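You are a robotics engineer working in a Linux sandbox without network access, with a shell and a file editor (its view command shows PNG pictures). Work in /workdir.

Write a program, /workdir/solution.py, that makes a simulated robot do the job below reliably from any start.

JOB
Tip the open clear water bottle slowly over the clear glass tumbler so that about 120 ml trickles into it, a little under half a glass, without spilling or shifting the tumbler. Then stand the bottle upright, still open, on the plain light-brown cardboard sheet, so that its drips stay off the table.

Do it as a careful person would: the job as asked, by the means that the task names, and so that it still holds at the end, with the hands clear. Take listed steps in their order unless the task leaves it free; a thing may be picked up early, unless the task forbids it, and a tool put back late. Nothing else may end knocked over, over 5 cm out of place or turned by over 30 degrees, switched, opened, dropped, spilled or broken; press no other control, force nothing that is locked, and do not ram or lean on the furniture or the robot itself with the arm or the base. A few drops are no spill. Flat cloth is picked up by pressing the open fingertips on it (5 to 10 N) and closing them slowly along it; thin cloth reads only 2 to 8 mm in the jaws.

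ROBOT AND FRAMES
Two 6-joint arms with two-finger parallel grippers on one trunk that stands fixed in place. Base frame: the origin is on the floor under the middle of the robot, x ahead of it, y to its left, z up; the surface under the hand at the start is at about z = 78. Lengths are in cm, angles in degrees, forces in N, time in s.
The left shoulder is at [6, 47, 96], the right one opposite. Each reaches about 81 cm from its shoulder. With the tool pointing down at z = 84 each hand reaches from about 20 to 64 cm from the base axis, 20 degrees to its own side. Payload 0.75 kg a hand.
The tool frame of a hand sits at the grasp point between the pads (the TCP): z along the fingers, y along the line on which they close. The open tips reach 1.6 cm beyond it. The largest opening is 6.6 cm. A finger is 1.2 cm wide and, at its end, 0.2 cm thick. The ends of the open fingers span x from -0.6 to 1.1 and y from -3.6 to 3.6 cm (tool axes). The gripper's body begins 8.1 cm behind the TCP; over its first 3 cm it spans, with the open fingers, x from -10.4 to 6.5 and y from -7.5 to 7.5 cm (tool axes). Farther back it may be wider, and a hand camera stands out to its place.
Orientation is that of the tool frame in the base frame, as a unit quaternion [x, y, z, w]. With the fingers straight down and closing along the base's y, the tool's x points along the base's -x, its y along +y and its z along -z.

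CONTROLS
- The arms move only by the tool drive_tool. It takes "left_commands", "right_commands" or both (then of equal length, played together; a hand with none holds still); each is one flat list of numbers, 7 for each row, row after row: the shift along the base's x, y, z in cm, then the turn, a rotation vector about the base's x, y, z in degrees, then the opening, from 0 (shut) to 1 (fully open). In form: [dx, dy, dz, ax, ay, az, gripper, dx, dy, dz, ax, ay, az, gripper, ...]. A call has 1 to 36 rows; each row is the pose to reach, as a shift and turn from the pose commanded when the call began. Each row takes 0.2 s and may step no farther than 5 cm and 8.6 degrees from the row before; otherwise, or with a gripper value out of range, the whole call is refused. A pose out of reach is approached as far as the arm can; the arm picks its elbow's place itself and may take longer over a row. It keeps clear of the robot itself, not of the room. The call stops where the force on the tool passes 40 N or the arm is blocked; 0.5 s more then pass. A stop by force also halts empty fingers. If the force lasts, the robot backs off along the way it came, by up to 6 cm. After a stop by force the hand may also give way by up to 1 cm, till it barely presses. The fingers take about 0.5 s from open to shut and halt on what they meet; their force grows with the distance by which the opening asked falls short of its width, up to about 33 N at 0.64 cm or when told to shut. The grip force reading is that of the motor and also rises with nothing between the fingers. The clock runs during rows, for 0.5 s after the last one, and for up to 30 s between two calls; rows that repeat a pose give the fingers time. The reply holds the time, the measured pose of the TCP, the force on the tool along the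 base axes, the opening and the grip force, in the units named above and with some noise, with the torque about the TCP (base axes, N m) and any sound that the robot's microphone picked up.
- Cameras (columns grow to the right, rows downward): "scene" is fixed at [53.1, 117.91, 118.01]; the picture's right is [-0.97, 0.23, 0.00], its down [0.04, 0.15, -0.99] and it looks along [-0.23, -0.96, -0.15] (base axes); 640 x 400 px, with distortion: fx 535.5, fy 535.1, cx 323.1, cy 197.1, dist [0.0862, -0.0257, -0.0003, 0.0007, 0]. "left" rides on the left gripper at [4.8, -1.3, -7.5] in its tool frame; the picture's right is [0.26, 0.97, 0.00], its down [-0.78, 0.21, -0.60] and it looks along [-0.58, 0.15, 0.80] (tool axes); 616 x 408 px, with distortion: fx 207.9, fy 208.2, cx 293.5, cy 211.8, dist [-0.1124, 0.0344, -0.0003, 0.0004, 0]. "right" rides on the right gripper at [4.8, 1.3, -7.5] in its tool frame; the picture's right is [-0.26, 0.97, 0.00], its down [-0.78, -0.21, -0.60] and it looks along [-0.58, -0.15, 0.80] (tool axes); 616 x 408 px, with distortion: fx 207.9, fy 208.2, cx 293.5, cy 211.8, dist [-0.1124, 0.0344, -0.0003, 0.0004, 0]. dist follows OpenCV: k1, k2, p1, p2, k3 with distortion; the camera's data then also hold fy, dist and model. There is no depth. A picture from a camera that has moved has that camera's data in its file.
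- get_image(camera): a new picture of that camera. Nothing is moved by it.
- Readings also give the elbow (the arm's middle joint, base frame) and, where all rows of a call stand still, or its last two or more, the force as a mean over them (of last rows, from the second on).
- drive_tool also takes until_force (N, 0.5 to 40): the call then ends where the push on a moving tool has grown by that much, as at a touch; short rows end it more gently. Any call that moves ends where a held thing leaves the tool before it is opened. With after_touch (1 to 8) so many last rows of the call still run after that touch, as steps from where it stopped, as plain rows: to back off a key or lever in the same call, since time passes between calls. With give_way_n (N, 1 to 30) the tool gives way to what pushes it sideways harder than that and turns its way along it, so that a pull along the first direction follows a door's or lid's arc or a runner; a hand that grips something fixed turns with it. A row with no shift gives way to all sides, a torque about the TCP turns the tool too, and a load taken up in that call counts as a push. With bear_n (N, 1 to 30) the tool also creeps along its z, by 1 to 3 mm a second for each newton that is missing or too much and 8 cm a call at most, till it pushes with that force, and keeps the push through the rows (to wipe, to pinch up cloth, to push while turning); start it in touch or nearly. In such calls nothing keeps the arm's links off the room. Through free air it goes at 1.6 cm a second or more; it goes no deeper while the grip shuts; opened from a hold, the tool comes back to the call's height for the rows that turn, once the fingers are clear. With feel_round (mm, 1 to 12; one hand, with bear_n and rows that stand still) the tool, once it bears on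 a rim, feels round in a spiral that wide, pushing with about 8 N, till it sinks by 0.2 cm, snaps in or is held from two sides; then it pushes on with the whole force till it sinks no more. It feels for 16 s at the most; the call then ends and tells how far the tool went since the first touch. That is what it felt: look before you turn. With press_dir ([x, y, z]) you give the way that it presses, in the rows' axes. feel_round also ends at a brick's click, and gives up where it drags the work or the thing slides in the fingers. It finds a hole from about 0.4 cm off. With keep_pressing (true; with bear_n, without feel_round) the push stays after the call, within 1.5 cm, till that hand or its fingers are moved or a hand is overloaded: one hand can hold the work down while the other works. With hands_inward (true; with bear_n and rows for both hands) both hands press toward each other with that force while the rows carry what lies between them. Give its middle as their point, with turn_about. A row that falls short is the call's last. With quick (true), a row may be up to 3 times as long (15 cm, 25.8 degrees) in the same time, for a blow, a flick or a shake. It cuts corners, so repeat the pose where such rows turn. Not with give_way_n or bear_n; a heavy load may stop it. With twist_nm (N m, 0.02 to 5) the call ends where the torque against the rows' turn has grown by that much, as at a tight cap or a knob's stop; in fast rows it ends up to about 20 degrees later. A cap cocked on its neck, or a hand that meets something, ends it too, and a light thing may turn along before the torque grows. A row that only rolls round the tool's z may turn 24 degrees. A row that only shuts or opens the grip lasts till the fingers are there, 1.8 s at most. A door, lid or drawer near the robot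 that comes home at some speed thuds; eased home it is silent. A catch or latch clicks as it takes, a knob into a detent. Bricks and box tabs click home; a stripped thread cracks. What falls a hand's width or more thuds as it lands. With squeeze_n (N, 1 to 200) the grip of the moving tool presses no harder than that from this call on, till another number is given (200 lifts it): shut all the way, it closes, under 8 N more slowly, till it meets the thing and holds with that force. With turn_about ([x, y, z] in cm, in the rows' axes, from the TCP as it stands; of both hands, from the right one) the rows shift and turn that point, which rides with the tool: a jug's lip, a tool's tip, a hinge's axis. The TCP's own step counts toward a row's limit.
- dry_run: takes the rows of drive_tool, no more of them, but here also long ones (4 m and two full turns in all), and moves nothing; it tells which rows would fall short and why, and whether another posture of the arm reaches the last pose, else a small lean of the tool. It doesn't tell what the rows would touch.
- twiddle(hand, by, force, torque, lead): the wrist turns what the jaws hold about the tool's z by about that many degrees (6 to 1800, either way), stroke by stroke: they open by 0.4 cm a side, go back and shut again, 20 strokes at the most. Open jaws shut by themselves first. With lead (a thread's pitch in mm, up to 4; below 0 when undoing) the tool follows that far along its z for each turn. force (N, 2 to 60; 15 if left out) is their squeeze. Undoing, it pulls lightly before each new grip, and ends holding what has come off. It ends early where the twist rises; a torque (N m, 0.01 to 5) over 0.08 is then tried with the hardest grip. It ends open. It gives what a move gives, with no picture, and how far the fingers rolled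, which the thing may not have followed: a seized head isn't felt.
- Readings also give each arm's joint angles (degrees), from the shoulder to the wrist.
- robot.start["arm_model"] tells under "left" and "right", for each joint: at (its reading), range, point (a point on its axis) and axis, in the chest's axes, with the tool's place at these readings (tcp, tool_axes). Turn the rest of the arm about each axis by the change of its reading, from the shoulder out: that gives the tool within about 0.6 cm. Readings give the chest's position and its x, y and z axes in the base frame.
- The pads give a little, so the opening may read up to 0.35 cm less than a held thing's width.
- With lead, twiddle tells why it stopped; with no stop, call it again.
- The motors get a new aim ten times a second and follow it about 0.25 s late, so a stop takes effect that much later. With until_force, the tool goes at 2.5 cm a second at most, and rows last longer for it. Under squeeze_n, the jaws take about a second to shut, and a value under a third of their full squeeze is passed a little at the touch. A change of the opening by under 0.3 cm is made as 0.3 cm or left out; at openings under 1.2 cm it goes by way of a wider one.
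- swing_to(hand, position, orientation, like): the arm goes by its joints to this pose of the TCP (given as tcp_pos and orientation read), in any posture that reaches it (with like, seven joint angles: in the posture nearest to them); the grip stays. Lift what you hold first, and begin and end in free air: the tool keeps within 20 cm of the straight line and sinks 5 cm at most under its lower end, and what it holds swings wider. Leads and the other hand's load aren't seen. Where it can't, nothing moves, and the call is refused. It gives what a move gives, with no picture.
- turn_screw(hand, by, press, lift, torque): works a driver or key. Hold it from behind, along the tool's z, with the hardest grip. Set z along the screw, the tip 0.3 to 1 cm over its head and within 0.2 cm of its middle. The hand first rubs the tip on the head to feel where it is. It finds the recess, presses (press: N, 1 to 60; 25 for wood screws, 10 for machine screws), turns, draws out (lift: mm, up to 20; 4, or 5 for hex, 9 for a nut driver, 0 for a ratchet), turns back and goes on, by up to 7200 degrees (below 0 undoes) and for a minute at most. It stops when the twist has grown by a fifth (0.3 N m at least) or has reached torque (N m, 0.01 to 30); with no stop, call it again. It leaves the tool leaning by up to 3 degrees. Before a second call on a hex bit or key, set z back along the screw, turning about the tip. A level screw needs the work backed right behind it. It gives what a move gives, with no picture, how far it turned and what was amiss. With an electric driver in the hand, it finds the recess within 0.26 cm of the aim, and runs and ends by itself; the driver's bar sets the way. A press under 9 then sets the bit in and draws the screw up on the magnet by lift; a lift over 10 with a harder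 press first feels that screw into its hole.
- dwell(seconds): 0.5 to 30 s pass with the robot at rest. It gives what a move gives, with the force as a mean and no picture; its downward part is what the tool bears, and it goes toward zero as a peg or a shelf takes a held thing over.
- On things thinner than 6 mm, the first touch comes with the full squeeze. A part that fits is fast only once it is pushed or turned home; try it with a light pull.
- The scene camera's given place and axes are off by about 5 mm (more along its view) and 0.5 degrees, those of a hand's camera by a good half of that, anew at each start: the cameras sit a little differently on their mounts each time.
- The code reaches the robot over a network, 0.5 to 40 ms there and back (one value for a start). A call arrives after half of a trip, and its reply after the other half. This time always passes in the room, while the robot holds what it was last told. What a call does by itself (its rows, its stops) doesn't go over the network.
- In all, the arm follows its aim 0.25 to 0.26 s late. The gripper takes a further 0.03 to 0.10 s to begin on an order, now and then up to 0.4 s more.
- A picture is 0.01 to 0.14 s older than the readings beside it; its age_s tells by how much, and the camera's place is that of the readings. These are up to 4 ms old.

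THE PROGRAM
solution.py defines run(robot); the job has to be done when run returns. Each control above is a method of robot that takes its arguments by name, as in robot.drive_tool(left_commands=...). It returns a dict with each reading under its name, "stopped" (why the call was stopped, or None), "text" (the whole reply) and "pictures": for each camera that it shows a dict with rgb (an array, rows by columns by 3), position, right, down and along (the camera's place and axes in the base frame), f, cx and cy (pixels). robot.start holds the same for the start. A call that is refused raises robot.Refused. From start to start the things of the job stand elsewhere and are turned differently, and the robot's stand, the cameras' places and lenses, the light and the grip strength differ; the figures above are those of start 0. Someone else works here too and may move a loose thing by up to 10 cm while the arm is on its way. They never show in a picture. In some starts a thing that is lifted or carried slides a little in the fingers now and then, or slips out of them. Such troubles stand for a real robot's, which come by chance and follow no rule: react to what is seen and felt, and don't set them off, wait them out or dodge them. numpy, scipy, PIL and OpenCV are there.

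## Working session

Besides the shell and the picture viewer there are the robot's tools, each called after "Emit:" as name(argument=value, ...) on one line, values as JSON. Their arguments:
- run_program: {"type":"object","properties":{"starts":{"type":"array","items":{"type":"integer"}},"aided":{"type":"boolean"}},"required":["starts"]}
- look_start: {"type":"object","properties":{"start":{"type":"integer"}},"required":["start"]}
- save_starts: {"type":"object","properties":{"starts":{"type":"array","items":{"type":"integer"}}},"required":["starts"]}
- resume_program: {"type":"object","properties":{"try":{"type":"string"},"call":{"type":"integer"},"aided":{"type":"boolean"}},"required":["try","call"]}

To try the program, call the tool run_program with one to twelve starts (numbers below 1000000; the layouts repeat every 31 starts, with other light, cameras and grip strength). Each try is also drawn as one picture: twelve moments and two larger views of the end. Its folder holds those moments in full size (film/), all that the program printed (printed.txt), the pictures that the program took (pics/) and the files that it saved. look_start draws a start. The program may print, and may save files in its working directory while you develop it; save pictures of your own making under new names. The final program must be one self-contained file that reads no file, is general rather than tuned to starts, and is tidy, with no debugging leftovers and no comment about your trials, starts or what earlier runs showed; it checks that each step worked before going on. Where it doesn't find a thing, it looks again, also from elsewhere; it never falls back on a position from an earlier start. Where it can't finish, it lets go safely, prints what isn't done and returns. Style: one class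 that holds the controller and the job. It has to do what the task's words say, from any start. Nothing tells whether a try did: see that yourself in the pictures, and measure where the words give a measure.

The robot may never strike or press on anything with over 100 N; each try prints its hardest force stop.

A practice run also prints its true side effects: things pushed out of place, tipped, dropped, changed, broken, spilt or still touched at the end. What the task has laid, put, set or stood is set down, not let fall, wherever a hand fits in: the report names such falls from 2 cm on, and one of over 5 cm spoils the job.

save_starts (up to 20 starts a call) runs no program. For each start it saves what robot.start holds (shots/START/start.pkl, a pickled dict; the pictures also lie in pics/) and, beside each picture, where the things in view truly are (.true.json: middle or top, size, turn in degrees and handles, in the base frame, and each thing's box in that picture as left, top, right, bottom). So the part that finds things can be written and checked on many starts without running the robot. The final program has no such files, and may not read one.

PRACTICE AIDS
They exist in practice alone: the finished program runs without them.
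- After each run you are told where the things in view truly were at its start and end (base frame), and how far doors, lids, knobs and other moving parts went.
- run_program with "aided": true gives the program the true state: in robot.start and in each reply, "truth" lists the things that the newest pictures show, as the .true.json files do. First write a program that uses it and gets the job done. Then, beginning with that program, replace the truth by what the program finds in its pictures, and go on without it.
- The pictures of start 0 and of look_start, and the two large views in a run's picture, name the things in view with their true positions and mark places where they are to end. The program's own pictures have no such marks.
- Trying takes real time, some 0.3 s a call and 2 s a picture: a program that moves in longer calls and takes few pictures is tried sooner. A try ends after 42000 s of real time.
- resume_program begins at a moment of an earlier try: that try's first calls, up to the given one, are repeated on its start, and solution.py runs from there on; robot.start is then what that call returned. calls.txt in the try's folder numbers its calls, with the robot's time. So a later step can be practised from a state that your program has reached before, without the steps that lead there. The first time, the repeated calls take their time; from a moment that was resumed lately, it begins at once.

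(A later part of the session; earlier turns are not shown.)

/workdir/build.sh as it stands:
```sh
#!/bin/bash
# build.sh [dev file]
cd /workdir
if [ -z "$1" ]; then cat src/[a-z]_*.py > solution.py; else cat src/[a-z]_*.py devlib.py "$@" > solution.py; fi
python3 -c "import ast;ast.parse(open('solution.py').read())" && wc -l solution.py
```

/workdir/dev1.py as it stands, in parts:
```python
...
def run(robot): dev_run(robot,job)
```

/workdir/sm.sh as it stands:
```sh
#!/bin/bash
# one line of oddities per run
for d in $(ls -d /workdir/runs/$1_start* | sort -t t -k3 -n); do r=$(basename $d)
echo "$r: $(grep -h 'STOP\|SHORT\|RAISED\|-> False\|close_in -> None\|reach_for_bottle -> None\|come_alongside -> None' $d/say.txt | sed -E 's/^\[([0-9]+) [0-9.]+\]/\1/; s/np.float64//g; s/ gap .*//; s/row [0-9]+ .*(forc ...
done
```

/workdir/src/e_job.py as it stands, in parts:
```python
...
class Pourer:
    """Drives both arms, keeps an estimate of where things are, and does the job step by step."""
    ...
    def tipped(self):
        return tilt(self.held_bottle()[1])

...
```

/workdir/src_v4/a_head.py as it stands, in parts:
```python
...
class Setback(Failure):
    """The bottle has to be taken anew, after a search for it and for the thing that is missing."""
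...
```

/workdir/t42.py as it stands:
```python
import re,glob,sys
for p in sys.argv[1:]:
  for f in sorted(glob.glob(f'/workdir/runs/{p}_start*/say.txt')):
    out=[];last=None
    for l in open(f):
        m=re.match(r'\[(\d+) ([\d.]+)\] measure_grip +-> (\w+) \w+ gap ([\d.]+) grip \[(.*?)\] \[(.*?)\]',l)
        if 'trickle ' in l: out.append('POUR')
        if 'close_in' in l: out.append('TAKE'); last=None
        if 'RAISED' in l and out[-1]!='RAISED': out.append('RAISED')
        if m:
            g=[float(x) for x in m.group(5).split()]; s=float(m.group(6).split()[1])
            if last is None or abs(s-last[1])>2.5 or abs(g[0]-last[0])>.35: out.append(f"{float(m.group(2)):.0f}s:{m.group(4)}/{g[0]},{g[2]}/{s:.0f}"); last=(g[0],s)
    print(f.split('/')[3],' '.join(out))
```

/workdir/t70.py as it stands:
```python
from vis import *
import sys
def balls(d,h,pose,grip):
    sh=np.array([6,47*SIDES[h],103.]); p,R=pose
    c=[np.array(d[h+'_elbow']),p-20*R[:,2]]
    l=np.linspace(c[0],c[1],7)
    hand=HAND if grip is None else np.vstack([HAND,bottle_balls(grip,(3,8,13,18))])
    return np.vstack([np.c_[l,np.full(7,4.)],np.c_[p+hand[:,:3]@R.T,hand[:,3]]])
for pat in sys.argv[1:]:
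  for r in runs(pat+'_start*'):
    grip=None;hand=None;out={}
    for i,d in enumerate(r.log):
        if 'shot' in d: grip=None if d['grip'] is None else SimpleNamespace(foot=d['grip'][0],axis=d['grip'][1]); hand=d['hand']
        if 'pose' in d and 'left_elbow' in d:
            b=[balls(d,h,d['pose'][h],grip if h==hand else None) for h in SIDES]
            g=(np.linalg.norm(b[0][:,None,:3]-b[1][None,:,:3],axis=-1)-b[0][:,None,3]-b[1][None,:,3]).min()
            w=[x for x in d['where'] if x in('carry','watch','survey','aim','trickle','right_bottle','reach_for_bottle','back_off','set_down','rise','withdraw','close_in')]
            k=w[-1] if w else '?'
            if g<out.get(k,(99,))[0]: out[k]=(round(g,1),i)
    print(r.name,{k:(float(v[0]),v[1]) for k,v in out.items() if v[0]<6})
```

Emit:
run_program(starts=[94,62,35,127,128,130,131,137,138,139,142,143], aided=true)

```text
start 94: the program ran to its end; ended at 200 s after 274 calls; force stops 0; side effects: none; picture: runs/028_start94/film.png
truly, at the start (base frame, cm): water bottle middle [50.2, -1.0, 88.6], turned -68.0 degrees; tumbler middle [51.6, 15.2, 82.6], turned 117.0 degrees; packing board middle [42.9, -23.6, 78.1], turned -68.0 degrees
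truly, at the end (base frame, cm): water bottle middle [41.1, -20.1, 88.9], turned -107.0 degrees; tumbler middle [51.6, 15.2, 82.6], turned 117.0 degrees; packing board middle [42.9, -23.6, 78.1], turned -68.0 degrees; kitchen scale tare button middle [59.4, -32.5, 79.9], slid to -0.0 (shut 0.0, open 0.2)
truly, parts that move: kitchen scale tare button slides from 0 (shut) to 2 (open) mm: -0 at the start, -0 to -0 on the way, -0 at the end; middle table drawer slides from 0 (shut) to 330 (open) mm: 0 at the start, 0 to 0 on the way, 0 at the end; poetry book cover turns from 0 (shut) to 180 (open) degrees: -0 at the start, -0 to -0 on the way, -0 at the end; left table drawer slides from 0 (shut) to 330 (open) mm: 0 at the start, 0 to 0 on the way, 0 at the end; spray bottle trigger turns from 0 (shut) to 20 (open) degrees: -0 at the start, -0 to -0 on the way, -0 at the end; desk fan vanes turns from 0 (shut) to 180 (open) degrees: -0 at the start, -0 to -0 on the way, -0 at the end; desk fan speed dial turns from 0 (shut) to 120 (open) degrees: 0 at the start, 0 to 0 on the way, 0 at the end
trickle True 114 ml; Poured about 114 ml; the bottle stands on the sheet.
left t 200.5 calls 275 stops 0

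start 62: the program ran to its end; ended at 196 s after 268 calls; force stops 0; side effects: none; picture: runs/028_start62/film.png
truly, at the start (base frame, cm): water bottle middle [46.4, 10.1, 88.6], turned -161.0 degrees; tumbler middle [34.4, 26.2, 82.6], turned 167.0 degrees; packing board middle [36.0, -23.8, 78.1], turned -129.0 degrees; kitchen scale tare button middle [54.4, -22.5, 79.9], slid to -0.0 (shut 0.0, open 0.2); middle table drawer middle [44.8, -2.5, 65.7], slid to 0.0 (shut 0.0, open 33.0)
truly, at the end (base frame, cm): water bottle middle [35.3, -20.1, 88.9], turned 125.0 degrees; tumbler middle [34.4, 26.2, 82.6], turned 167.0 degrees; packing board middle [36.0, -23.8, 78.1], turned -129.0 degrees; kitchen scale tare button middle [54.4, -22.5, 79.9], slid to -0.0 (shut 0.0, open 0.2); kitchen scale middle [63.0, -17.0, 78.9], turned -90.0 degrees
truly, parts that move: kitchen scale tare button slides from 0 (shut) to 2 (open) mm: -0 at the start, -0 to -0 on the way, -0 at the end; middle table drawer slides from 0 (shut) to 330 (open) mm: 0 at the start, 0 to 0 on the way, 0 at the end; poetry book cover turns from 0 (shut) to 180 (open) degrees: -0 at the start, -0 to -0 on the way, -0 at the end; left table drawer slides from 0 (shut) to 330 (open) mm: 0 at the start, 0 to 0 on the way, 0 at the end; spray bottle trigger turns from 0 (shut) to 20 (open) degrees: -0 at the start, -0 to -0 on the way, -0 at the end; history book cover turns from 0 (shut) to 180 (open) degrees: -0 at the start, -0 to -0 on the way, -0 at the end
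trickle True 124 ml; Poured about 124 ml; the bottle stands on the sheet.
left t 195.5 calls 269 stops 0

start 35: the program ran to its end; ended at 189 s after 253 calls; force stops 0; side effects: none; picture: runs/028_start35/film.png
truly, at the start (base frame, cm): water bottle middle [31.0, 2.3, 88.6], turned -110.0 degrees; tumbler middle [53.0, 9.1, 82.6], turned -8.0 degrees; packing board middle [34.8, -25.2, 78.1], turned 138.0 degrees
truly, at the end (base frame, cm): water bottle middle [31.5, -22.5, 88.9], turned -88.0 degrees; tumbler middle [53.0, 9.1, 82.6], turned -8.0 degrees; packing board middle [34.8, -25.2, 78.1], turned 138.0 degrees; kitchen scale tare button middle [54.4, -27.5, 79.9], slid to -0.0 (shut 0.0, open 0.2)
truly, parts that move: poetry book cover turns from 0 (shut) to 180 (open) degrees: -0 at the start, -0 to -0 on the way, -0 at the end; middle table drawer slides from 0 (shut) to 330 (open) mm: 0 at the start, 0 to 0 on the way, 0 at the end; left table drawer slides from 0 (shut) to 330 (open) mm: 0 at the start, 0 to 0 on the way, 0 at the end; spray bottle trigger turns from 0 (shut) to 20 (open) degrees: -0 at the start, -0 to -0 on the way, -0 at the end; kitchen scale tare button slides from 0 (shut) to 2 (open) mm: -0 at the start, -0 to -0 on the way, -0 at the end; desk fan speed dial turns from 0 (shut) to 120 (open) degrees: 0 at the start, 0 to 0 on the way, 0 at the end; desk fan vanes turns from 0 (shut) to 180 (open) degrees: -0 at the start, -0 to -0 on the way, -0 at the end
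trickle True 118 ml; Poured about 118 ml; the bottle stands on the sheet.
left t 188.6 calls 254 stops 0

start 127: the program ran to its end; ended at 166 s after 224 calls; force stops 0; side effects: none; picture: runs/028_start127/film.png
truly, at the start (base frame, cm): water bottle middle [53.1, -6.9, 88.6], turned -53.0 degrees; tumbler middle [35.5, 8.4, 82.6], turned 32.0 degrees; packing board middle [35.7, -28.5, 78.1], turned -159.0 degrees; kitchen scale tare button middle [54.4, -32.5, 79.9], slid to -0.0 (shut 0.0, open 0.2); kitchen scale middle [63.0, -27.0, 78.9], turned -90.0 degrees; index card middle [55.5, -45.0, 78.0], turned -85.0 degrees; lid middle [63.0, -5.0, 78.6], turned -90.0 degrees; middle table drawer middle [44.8, -12.5, 65.7], slid to 0.0 (shut 0.0, open 33.0)
truly, at the end (base frame, cm): water bottle middle [37.3, -28.0, 88.9], turned -84.0 degrees; tumbler middle [35.5, 8.4, 82.6], turned 32.0 degrees; packing board middle [35.7, -28.5, 78.1], turned -159.0 degrees; kitchen scale tare button middle [54.4, -32.5, 79.9], slid to -0.0 (shut 0.0, open 0.2)
truly, parts that move: kitchen scale tare button slides from 0 (shut) to 2 (open) mm: -0 at the start, -0 to -0 on the way, -0 at the end; middle table drawer slides from 0 (shut) to 330 (open) mm: 0 at the start, 0 to 0 on the way, 0 at the end; spray bottle trigger turns from 0 (shut) to 20 (open) degrees: -0 at the start, -0 to -0 on the way, -0 at the end; poetry book cover turns from 0 (shut) to 180 (open) degrees: -0 at the start, -0 to -0 on the way, -0 at the end; desk fan speed dial turns from 0 (shut) to 120 (open) degrees: 0 at the start, 0 to 0 on the way, 0 at the end; left table drawer slides from 0 (shut) to 330 (open) mm: 0 at the start, 0 to 0 on the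 way, 0 at the end; history book cover turns from 0 (shut) to 180 (open) degrees: -0 at the start, -0 to -0 on the way, -0 at the end
trickle True 122 ml; Poured about 122 ml; the bottle stands on the sheet.
right t 165.7 calls 225 stops 0

start 128: the program ran to its end; ended at 195 s after 269 calls; force stops 0; side effects: none; picture: runs/028_start128/film.png
truly, at the start (base frame, cm): water bottle middle [31.0, 2.3, 88.6], turned -110.0 degrees; tumbler middle [53.0, 9.1, 82.6], turned -8.0 degrees; packing board middle [34.8, -25.2, 78.1], turned 138.0 degrees
truly, at the end (base frame, cm): water bottle middle [31.9, -22.2, 88.9], turned -66.0 degrees; tumbler middle [53.0, 9.1, 82.6], turned -8.0 degrees; packing board middle [34.8, -25.2, 78.1], turned 138.0 degrees; kitchen scale tare button middle [54.4, -27.5, 79.9], slid to -0.0 (shut 0.0, open 0.2)
truly, parts that move: kitchen scale tare button slides from 0 (shut) to 2 (open) mm: -0 at the start, -0 to -0 on the way, -0 at the end; poetry book cover turns from 0 (shut) to 180 (open) degrees: -0 at the start, -0 to -0 on the way, -0 at the end; middle table drawer slides from 0 (shut) to 330 (open) mm: 0 at the start, 0 to 0 on the way, 0 at the end; left table drawer slides from 0 (shut) to 330 (open) mm: 0 at the start, 0 to 0 on the way, 0 at the end; spray bottle trigger turns from 0 (shut) to 20 (open) degrees: -0 at the start, -0 to -0 on the way, -0 at the end; desk fan speed dial turns from 0 (shut) to 120 (open) degrees: 0 at the start, 0 to 0 on the way, 0 at the end; desk fan vanes turns from 0 (shut) to 180 (open) degrees: -0 at the start, -0 to -0 on the way, -0 at the end
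trickle True 118 ml; Poured about 118 ml; the bottle stands on the sheet.
left t 195.5 calls 270 stops 0

start 130: the program ran to its end; ended at 164 s after 224 calls; force stops 0; side effects: none; picture: runs/028_start130/film.png
truly, at the start (base frame, cm): water bottle middle [48.1, 5.4, 88.6], turned 148.0 degrees; tumbler middle [32.7, 15.3, 82.6], turned -173.0 degrees; packing board middle [35.6, -19.9, 78.1], turned -52.0 degrees; kitchen scale tare button middle [54.4, -22.5, 79.9], slid to -0.0 (shut 0.0, open 0.2)
truly, at the end (base frame, cm): water bottle middle [34.3, -20.8, 88.9], turned 159.0 degrees; tumbler middle [32.7, 15.3, 82.6], turned -173.0 degrees; packing board middle [35.6, -19.9, 78.1], turned -52.0 degrees; kitchen scale tare button middle [54.4, -22.5, 79.9], slid to -0.0 (shut 0.0, open 0.2); index card middle [55.5, -35.0, 78.0], turned -85.0 degrees
truly, parts that move: kitchen scale tare button slides from 0 (shut) to 2 (open) mm: -0 at the start, -0 to -0 on the way, -0 at the end; middle table drawer slides from 0 (shut) to 330 (open) mm: 0 at the start, 0 to 0 on the way, 0 at the end; spray bottle trigger turns from 0 (shut) to 20 (open) degrees: -0 at the start, -0 to -0 on the way, -0 at the end; poetry book cover turns from 0 (shut) to 180 (open) degrees: -0 at the start, -0 to -0 on the way, -0 at the end; right table drawer slides from 0 (shut) to 330 (open) mm: 0 at the start, 0 to 0 on the way, 0 at the end; history book cover turns from 0 (shut) to 180 (open) degrees: -0 at the start, -0 to -0 on the way, -0 at the end
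trickle True 120 ml; Poured about 120 ml; the bottle stands on the sheet.
right t 163.7 calls 225 stops 0

start 131: the program ran to its end; ended at 163 s after 220 calls; force stops 0; side effects: none; picture: runs/028_start131/film.png
truly, at the start (base frame, cm): water bottle middle [45.5, -3.4, 88.6], turned 151.0 degrees; tumbler middle [31.5, 9.0, 82.6], turned -51.0 degrees; packing board middle [36.4, -28.1, 78.1], turned -65.0 degrees; kitchen scale tare button middle [54.4, -32.5, 79.9], slid to -0.0 (shut 0.0, open 0.2)
truly, at the end (base frame, cm): water bottle middle [37.3, -27.2, 88.9], turned 121.0 degrees; tumbler middle [31.5, 9.0, 82.6], turned -51.0 degrees; packing board middle [36.4, -28.1, 78.1], turned -65.0 degrees; kitchen scale tare button middle [54.4, -32.5, 79.9], slid to -0.0 (shut 0.0, open 0.2)
truly, parts that move: kitchen scale tare button slides from 0 (shut) to 2 (open) mm: -0 at the start, -0 to -0 on the way, -0 at the end; poetry book cover turns from 0 (shut) to 180 (open) degrees: -0 at the start, -0 to -0 on the way, -0 at the end; middle table drawer slides from 0 (shut) to 330 (open) mm: 0 at the start, 0 to 0 on the way, 0 at the end; spray bottle trigger turns from 0 (shut) to 20 (open) degrees: -0 at the start, -0 to -0 on the way, -0 at the end; left table drawer slides from 0 (shut) to 330 (open) mm: 0 at the start, 0 to 0 on the way, 0 at the end
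trickle True 120 ml; Poured about 120 ml; the bottle stands on the sheet.
right t 162.6 calls 221 stops 0

start 137: the program ran to its end; ended at 169 s after 241 calls; force stops 0; side effects: none; picture: runs/028_start137/film.png
truly, at the start (base frame, cm): water bottle middle [46.7, 13.7, 88.6], turned -20.0 degrees; tumbler middle [33.0, 11.9, 82.6], turned 0.0 degrees; packing board middle [35.0, -24.4, 78.1], turned 65.0 degrees; kitchen scale tare button middle [54.4, -27.5, 79.9], slid to -0.0 (shut 0.0, open 0.2)
truly, at the end (base frame, cm): water bottle middle [33.7, -22.1, 88.9], turned -21.0 degrees; tumbler middle [33.0, 11.9, 82.6], turned 0.0 degrees; packing board middle [35.0, -24.4, 78.1], turned 65.0 degrees; kitchen scale tare button middle [54.4, -27.5, 79.9], slid to -0.0 (shut 0.0, open 0.2)
truly, parts that move: kitchen scale tare button slides from 0 (shut) to 2 (open) mm: -0 at the start, -0 to -0 on the way, -0 at the end; poetry book cover turns from 0 (shut) to 180 (open) degrees: -0 at the start, -0 to -0 on the way, -0 at the end; left table drawer slides from 0 (shut) to 330 (open) mm: 0 at the start, 0 to 0 on the way, 0 at the end; middle table drawer slides from 0 (shut) to 330 (open) mm: 0 at the start, 0 to 0 on the way, 0 at the end; spray bottle trigger turns from 0 (shut) to 20 (open) degrees: -0 at the start, -0 to -0 on the way, -0 at the end
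trickle True 120 ml; Poured about 120 ml; the bottle stands on the sheet.
left t 169.2 calls 242 stops 0

start 138: the program ran to its end; ended at 163 s after 215 calls; force stops 0; side effects: none; picture: runs/028_start138/film.png
truly, at the start (base frame, cm): water bottle middle [50.1, 2.1, 88.6], turned -22.0 degrees; tumbler middle [33.4, 11.2, 82.6], turned 110.0 degrees; packing board middle [34.4, -13.7, 78.1], turned 2.0 degrees; kitchen scale tare button middle [54.4, -27.5, 79.9], slid to -0.0 (shut 0.0, open 0.2)
truly, at the end (base frame, cm): water bottle middle [34.9, -13.7, 88.9], turned 7.0 degrees; tumbler middle [33.4, 11.2, 82.6], turned 110.0 degrees; packing board middle [34.4, -13.7, 78.1], turned 2.0 degrees; kitchen scale tare button middle [54.4, -27.5, 79.9], slid to -0.0 (shut 0.0, open 0.2); index card middle [55.5, -40.0, 78.0], turned -85.0 degrees; kitchen scale middle [63.0, -22.0, 78.9], turned -90.0 degrees
truly, parts that move: kitchen scale tare button slides from 0 (shut) to 2 (open) mm: -0 at the start, -0 to -0 on the way, -0 at the end; poetry book cover turns from 0 (shut) to 180 (open) degrees: -0 at the start, -0 to -0 on the way, -0 at the end; middle table drawer slides from 0 (shut) to 330 (open) mm: 0 at the start, 0 to 0 on the way, 0 at the end; spray bottle trigger turns from 0 (shut) to 20 (open) degrees: -0 at the start, -0 to -0 on the way, -0 at the end; desk fan speed dial turns from 0 (shut) to 120 (open) degrees: 0 at the start, 0 to 0 on the way, 0 at the end; left table drawer slides from 0 (shut) to 330 (open) mm: 0 at the start, 0 to 0 on the way, 0 at the end
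trickle True 122 ml; Poured about 122 ml; the bottle stands on the sheet.
right t 163.3 calls 216 stops 0

start 139: the program ran to its end; ended at 152 s after 219 calls; force stops 0; side effects: none; picture: runs/028_start139/film.png
truly, at the start (base frame, cm): water bottle middle [42.5, -2.9, 88.6], turned 111.0 degrees; tumbler middle [36.8, 14.8, 82.6], turned -174.0 degrees; packing board middle [34.3, -23.6, 78.1], turned 67.0 degrees; kitchen scale tare button middle [54.4, -27.5, 79.9], slid to -0.0 (shut 0.0, open 0.2)
truly, at the end (base frame, cm): water bottle middle [35.7, -20.5, 88.9], turned 80.0 degrees; tumbler middle [36.8, 14.8, 82.6], turned -174.0 degrees; packing board middle [34.3, -23.6, 78.1], turned 67.0 degrees; kitchen scale tare button middle [54.4, -27.5, 79.9], slid to -0.0 (shut 0.0, open 0.2)
truly, parts that move: kitchen scale tare button slides from 0 (shut) to 2 (open) mm: -0 at the start, -0 to -0 on the way, -0 at the end; middle table drawer slides from 0 (shut) to 330 (open) mm: 0 at the start, 0 to 0 on the way, 0 at the end; poetry book cover turns from 0 (shut) to 180 (open) degrees: -0 at the start, -0 to -0 on the way, -0 at the end; spray bottle trigger turns from 0 (shut) to 20 (open) degrees: -0 at the start, -0 to -0 on the way, -0 at the end; left table drawer slides from 0 (shut) to 330 (open) mm: 0 at the start, 0 to 0 on the way, 0 at the end
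trickle True 120 ml; Poured about 120 ml; the bottle stands on the sheet.
right t 151.7 calls 220 stops 0

start 142: the program ran to its end; ended at 198 s after 278 calls; force stops 0; side effects: none; picture: runs/028_start142/film.png
truly, at the start (base frame, cm): water bottle middle [48.0, -5.3, 88.6], turned -98.0 degrees; tumbler middle [51.8, 10.9, 82.6], turned -13.0 degrees; packing board middle [36.6, -24.4, 78.1], turned -76.0 degrees; kitchen scale tare button middle [54.4, -32.5, 79.9], slid to -0.0 (shut 0.0, open 0.2); kitchen scale middle [63.0, -27.0, 78.9], turned -90.0 degrees; index card middle [55.5, -45.0, 78.0], turned -85.0 degrees; middle table drawer middle [44.8, -12.5, 65.7], slid to 0.0 (shut 0.0, open 33.0)
truly, at the end (base frame, cm): water bottle middle [34.1, -18.4, 88.9], turned -172.0 degrees; tumbler middle [51.8, 10.9, 82.6], turned -13.0 degrees; packing board middle [36.6, -24.4, 78.1], turned -77.0 degrees; kitchen scale tare button middle [54.4, -32.5, 79.9], slid to -0.0 (shut 0.0, open 0.2)
truly, parts that move: kitchen scale tare button slides from 0 (shut) to 2 (open) mm: -0 at the start, -0 to -0 on the way, -0 at the end; middle table drawer slides from 0 (shut) to 330 (open) mm: 0 at the start, 0 to 0 on the way, 0 at the end; poetry book cover turns from 0 (shut) to 180 (open) degrees: -0 at the start, -0 to -0 on the way, -0 at the end; spray bottle trigger turns from 0 (shut) to 20 (open) degrees: -0 at the start, -0 to -0 on the way, -0 at the end; left table drawer slides from 0 (shut) to 330 (open) mm: 0 at the start, 0 to 0 on the way, 0 at the end; desk fan vanes turns from 0 (shut) to 180 (open) degrees: -0 at the start, -0 to -0 on the way, -0 at the end; desk fan speed dial turns from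 0 (shut) to 120 (open) degrees: 0 at the start, 0 to 0 on the way, 0 at the end
trickle True 120 ml; Poured about 120 ml; the bottle stands on the sheet.
left t 198.0 calls 279 stops 0

start 143: the program ran to its end; ended at 193 s after 265 calls; force stops 0; side effects: none; picture: runs/028_start143/film.png
truly, at the start (base frame, cm): water bottle middle [45.2, 7.8, 88.6], turned 146.0 degrees; tumbler middle [37.7, 22.6, 82.6], turned 111.0 degrees; packing board middle [32.4, -10.6, 78.1], turned -166.0 degrees; kitchen scale tare button middle [49.4, -22.5, 79.9], slid to -0.0 (shut 0.0, open 0.2); lid middle [58.0, 5.0, 78.6], turned -90.0 degrees; kitchen scale middle [58.0, -17.0, 78.9], turned -90.0 degrees; middle table drawer middle [39.8, -2.5, 65.7], slid to 0.0 (shut 0.0, open 33.0)
truly, at the end (base frame, cm): water bottle middle [32.0, -10.6, 88.9], turned 85.0 degrees; tumbler middle [37.7, 22.6, 82.6], turned 111.0 degrees; packing board middle [32.4, -10.6, 78.1], turned -166.0 degrees; kitchen scale tare button middle [49.4, -22.5, 79.9], slid to -0.0 (shut 0.0, open 0.2); index card middle [50.5, -35.0, 78.0], turned -85.0 degrees; lid middle [58.0, 5.0, 78.6], turned -90.0 degrees
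truly, parts that move: kitchen scale tare button slides from 0 (shut) to 2 (open) mm: -0 at the start, -0 to -0 on the way, -0 at the end; middle table drawer slides from 0 (shut) to 330 (open) mm: 0 at the start, 0 to 0 on the way, 0 at the end; poetry book cover turns from 0 (shut) to 180 (open) degrees: -0 at the start, -0 to -0 on the way, -0 at the end; spray bottle trigger turns from 0 (shut) to 20 (open) degrees: -0 at the start, -0 to -0 on the way, -0 at the end; desk fan vanes turns from 0 (shut) to 180 (open) degrees: -0 at the start, -0 to -0 on the way, -0 at the end; desk fan speed dial turns from 0 (shut) to 120 (open) degrees: 0 at the start, 0 to 0 on the way, 0 at the end
trickle True 122 ml; Poured about 122 ml; the bottle stands on the sheet.
left t 193.3 calls 266 stops 0
```

```bash
cd /workdir && ./sm.sh 028 && python3 t42.py 028 | cut -c1-200 && python3 t70.py 028 && cat dev5.py | head -50
```

```text
028_start35: 
028_start62: 41 glimpse tumbler False left;231 SHORT left 7.4 carry;
028_start94: 48 glimpse tumbler False left;
028_start127: 
028_start128: 
028_start130: 
028_start131: 
028_start137: 203 SHORT left 8.5 carry;
028_start138: 
028_start139: 
028_start142: 39 glimpse tumbler False left;
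028_start143: 42 glimpse tumbler False left;211 SHORT left 2.0 carry;
028_start127 TAKE 29s:5.59/-0.1,0.1/0 33s:5.56/2.0,0.6/-0 POUR
028_start128 TAKE 41s:5.59/-0.2,0.3/-0 POUR 145s:5.56/-0.2,0.3/-3
028_start130 TAKE 31s:5.64/-0.1,0.2/0 POUR 127s:5.63/-0.1,0.2/-3
028_start131 TAKE 39s:5.67/-0.2,0.2/0 POUR 126s:5.67/-0.2,0.2/-3
028_start137 TAKE 30s:5.58/-0.2,0.2/-0 53s:5.55/0.5,0.1/-7 POUR
028_start138 TAKE 39s:5.49/0.0,0.2/0 POUR
028_start139 TAKE 28s:5.57/-0.1,-0.1/0 POUR
028_start142 TAKE 31s:5.6/-0.1,0.1/0 80s:5.6/-0.3,0.5/-4 POUR
028_start143 TAKE 33s:5.67/-0.0,0.2/0 POUR
028_start35 TAKE 32s:5.63/-0.1,0.1/0 POUR
028_start62 TAKE 31s:5.57/0.0,0.1/1 47s:5.47/0.3,-0.0/-2 70s:5.38/1.2,-0.4/-5 POUR 167s:5.22/1.6,-0.7/-8
028_start94 TAKE 39s:5.59/-0.1,0.2/0 85s:5.52/0.2,0.1/-5 POUR 140s:5.52/0.4,0.2/-9 149s:5.5/1.1,0.4/-12
028_start35 {}
028_start62 {}
028_start94 {'rise': (2.4, 1), 'carry': (5.1, 50)}
028_start127 {}
028_start128 {}
028_start130 {'rise': (5.1, 2)}
028_start131 {}
028_start137 {'rise': (3.4, 1)}
028_start138 {}
028_start139 {}
028_start142 {'carry': (3.9, 43)}
028_start143 {'carry': (4.8, 45)}
# pretend that a thing has been moved: its estimate is wrong, and it is not looked at, until a given moment
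CASES={(25,5):('bottle',(5,-7),'reach'),(46,10):('sheet',(7,-6),'locate'),(53,-7):('tumbler',(6,6),'lifted'),(42,-3):('tumbler',(-2,-9),'watch'),
       (45,8):('sheet',(7,-6),'locate'),(42,2):('sheet',(3,9),'carry'),(50,4):('tumbler',(8,3),'aim'),(49,0):('bottle',(3,1),'close')}
class Dev5(Dev):
    blind=None
    def survey(s,n):
        Pourer.survey(s,n)
        if s.hand is None:
            s.case=CASES[min(CASES,key=lambda k:apart(k,s.robot.true('water bottle')))]; print(s.case); s.blind=s.case[0]; s.state[SLOTS[s.blind]]+=s.case[1]
    def open(s,w):
        if s.blind and s.case[2]==w: s.blind=None; s.say('UNBLIND')
    def spot(s,shot,name): return True if name==s.blind else Pourer.spot(s,shot,name)
    def reach_for_bottle(s): s.open('reach'); return Pourer.reach_for_bottle(s)
    def close_in(s,y): s.open('close'); return Pourer.close_in(s,y)
    def come_alongside(s,a): s.open('lifted'); return Pourer.come_alongside(s,a)
    def watch(s,p,t,d,e,*a):
        if e>0: s.open('watch'); s.open('aim')
        return Pourer.watch(s,p,t,d,e,*a)
    def carry(s,*a):
        if s.filled(): s.open('carry')
        return Pourer.carry(s,*a)
    def seek(s,n,*a):
        if n=='sheet': s.open('locate')
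        return Pourer.seek(s,n,*a)
def job(r):
    P=Dev5(r)
    try: P.run()
    finally: print(P.hand,'t',P.reading['time_s'],'calls',len(r.log),'stops',sum(bool(d.get('stopped')) for d in r.log))
```

```bash
cd /workdir && grep -A7 -B5 SHORT runs/028_start62/say.txt | cut -c1-190; echo; grep -A6 -B4 SHORT runs/028_start137/say.txt | cut -c1-190; cat t24.py; python3 t24.py 028_start137 left 194 212 | cut -c1-220
```

```text
[210 146.0] measure_grip  -> True left gap 5.34 grip [ 1.3  0.2 -0.4] [-0. -5.  0.] mid [ 42.8  16.1 103.2] tilt 0.7 q 0.52 TRUE [42.2, 16.5, 103.2] 1
[214 148.9] measure_grip  -> True left gap 5.34 grip [ 1.3  0.3 -0.4] [-0. -5.  1.] mid [ 41.4   8.9 103. ] tilt 0.7 q 0.51 TRUE [40.9, 9.2, 103.0] 1
[218 151.8] measure_grip  -> True left gap 5.34 grip [ 1.3  0.2 -0.4] [-0. -5.  1.] mid [ 40.1   1.1 102.8] tilt 0.7 q 0.52 TRUE [39.6, 1.5, 102.9] 2
[222 154.7] measure_grip  -> True left gap 5.34 grip [ 1.2  0.3 -0.4] [-0. -6.  1.] mid [ 38.9  -6.4 103. ] tilt 0.6 q 0.52 TRUE [38.4, -6.0, 103.2] 2
[226 157.9] measure_grip  -> True left gap 5.28 grip [ 1.3  0.3 -0.5] [-0. -6.  0.] mid [ 37.5 -12.8 103. ] tilt 1.2 q 0.53 TRUE [37.2, -12.5, 103.3] 2
[231 161.0] SHORT {'left': np.float64(7.4)} ['move', 'carry']
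[232 161.0] measure_grip  -> True left gap 5.28 grip [ 1.3  0.3 -0.5] [-0. -6.  0.] mid [ 37.3 -14.1 102.9] tilt 1.6 q 0.53 TRUE [36.9, -13.8, 103.2] 2
[236 164.1] measure_grip  -> True left gap 5.28 grip [ 1.3  0.3 -0.5] [-0. -6.  0.] mid [ 36.2 -21.4  98.1] tilt 2.5 q 0.54 TRUE [35.8, -21.1, 98.5] 4
[240 167.3] measure_grip  -> True left gap 5.22 grip [ 1.6  0.2 -0.7] [-0. -8.  0.] mid [ 36.2 -21.   92.5] tilt 1.2 q 0.47 TRUE [35.9, -20.7, 92.9] 1
[241 167.3] carry  -> True left
[242 167.3] glimpse ['sheet'] -> True left
[244 169.2] measure_grip  -> True left gap 5.22 grip [ 1.6  0.2 -0.7] [-0. -8.  0.] mid [ 36.3 -21.4  91.1] tilt 1.1 q 0.47 TRUE [36.0, -21.1, 91.4] 1
[253 179.1] set_fingers  -> None left

[186 123.9] measure_grip  -> True left gap 5.55 grip [0.5 0.  0.1] [ 0. -7. -0.] mid [ 42.8   8.2 103.1] tilt 0.6 q 0.53 TRUE [42.5, 8.0, 103.2] 1
[190 126.7] measure_grip  -> True left gap 5.55 grip [0.5 0.1 0.1] [ 0. -7. -0.] mid [ 40.6   0.7 103. ] tilt 0.7 q 0.53 TRUE [40.3, 0.5, 103.1] 1
[194 129.6] measure_grip  -> True left gap 5.55 grip [0.5 0.1 0.1] [ 0. -7. -0.] mid [ 38.6  -6.9 103.1] tilt 0.6 q 0.55 TRUE [38.3, -7.1, 103.1] 1
[198 132.2] measure_grip  -> True left gap 5.55 grip [0.5 0.  0.1] [ 0. -7. -0.] mid [ 36.7 -12.6 102.8] tilt 0.6 q 0.56 TRUE [36.5, -12.9, 102.9] 1
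[203 135.2] SHORT {'left': np.float64(8.5)} ['move', 'carry']
[204 135.2] measure_grip  -> True left gap 5.55 grip [0.5 0.  0.1] [ 0. -7. -0.] mid [ 36.3 -13.8 102.7] tilt 0.8 q 0.55 TRUE [36.1, -14.1, 102.7] 1
[209 139.7] measure_grip  -> True left gap 5.55 grip [0.5 0.  0.1] [ 0. -7. -0.] mid [ 34.5 -22.1  98.2] tilt 0.8 q 0.53 TRUE [34.0, -22.2, 98.0] 1
[213 142.3] measure_grip  -> True left gap 5.55 grip [0.5 0.  0.1] [ 0. -7. -0.] mid [ 34.  -21.9  93.3] tilt 0.6 q 0.51 TRUE [33.8, -21.9, 93.0] 1
[214 142.3] carry  -> True left
[215 142.3] glimpse ['sheet'] -> True left
[217 143.8] measure_grip  -> True left gap 5.55 grip [0.5 0.1 0.1] [ 0. -7. -0.] mid [ 34.  -21.8  91. ] tilt 0.6 q 0.52 TRUE [33.7, -21.9, 90.8] 1
from vis import *
import sys
r=Run(sys.argv[1]); h=sys.argv[2]
for i in range(int(sys.argv[3]),int(sys.argv[4])):
    d=r.log[i]
    if d['call']!='drive_tool': continue
    c=np.array(d['kw'].get(h+'_commands',[0]*7)).reshape(-1,7)
    print(i,d['time_s'],len(c),c[-1,:3],'pos',np.array(d[h+'_tcp_pos']),'F',np.array(d[h+'_wrist_force']),'J',np.round(d[h+'_joint angles'],1),'STOP' if d['stopped'] else '')
196 131.2 4 [-1.36 -4.31  0.01] pos [ 37.95 -10.89 102.28] F [-3.1 14.5  1.6] J [ 60.9  27.9   0.   83.  -31.9  -1.3  34.9] 
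197 132.2 4 [-0.98 -3.18  0.14] pos [ 37.51 -12.26 102.11] F [-2.2 18.2  2.6] J [ 61.9  29.9   0.   80.1 -36.4  -0.7  39.4] 
200 133.1 4 [-1.18 -4.16  0.14] pos [ 37.34 -12.63 102.07] F [-2.  18.2  3.9] J [ 62.1  30.4   0.   79.5 -40.2  -0.7  43. ] 
201 133.8 4 [-1.23 -4.49  0.19] pos [ 37.23 -13.14 102.15] F [-1.9 18.   2.5] J [ 62.5  31.    0.   78.3 -42.8  -0.4  45.9] 
202 134.5 4 [-1.17 -4.24  0.15] pos [ 37.16 -13.31 102.08] F [-1.2 17.9  4. ] J [ 62.6  31.4   0.   77.9 -44.3  -0.4  47.4] 
203 135.2 4 [-1.13 -4.15  0.18] pos [ 37.15 -13.45 101.97] F [-2.1 15.6  5.9] J [ 62.7  31.7   0.   77.7 -47.1  -0.4  50. ] 
206 136.5 4 [-1.   -3.63 -2.01] pos [ 36.42 -15.59 100.67] F [-1.3 16.9  7. ] J [ 64.1  35.6   0.   73.4 -48.4  -0.1  51.6] 
207 138.2 4 [-1.   -4.03 -2.14] pos [ 35.63 -18.11  99.09] F [ 1.7 18.6  5.7] J [ 65.8  40.8   0.   67.2 -41.1   1.2  44.2] 
208 139.7 5 [-0.71 -3.53 -1.67] pos [ 35.09 -21.84  97.41] F [-15.   28.4  -2.5] J [67.  49.7  0.  52.8  3.9  7.8 -0.3] 
211 141.2 4 [-0.3   0.1  -4.03] pos [ 34.75 -21.77  93.97] F [ 3.2 -5.   2.9] J [67.3 51.6  0.  56.3  6.2  1.9 -2.8] 
```

```bash
cd /workdir && cat > dev6.py <<'E'
# pretend once that the bottle has slid, while it is tipped beside the tumbler and the watcher is low
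class Dev6(Dev):
    faked=False
    def require_good_grip(s):
        if not s.faked and s.tipped()>40:
            s.faked=True; raise Setback('pretended slide')
        Pourer.require_good_grip(s)
def job(r):
    P=Dev6(r)
    try: P.run()
    finally: print(P.hand,'t',P.reading['time_s'],'calls',len(r.log),'stops',sum(bool(d.get('stopped')) for d in r.log))
E
./build.sh dev1.py dev6.py
```

```text
1701 solution.py
```

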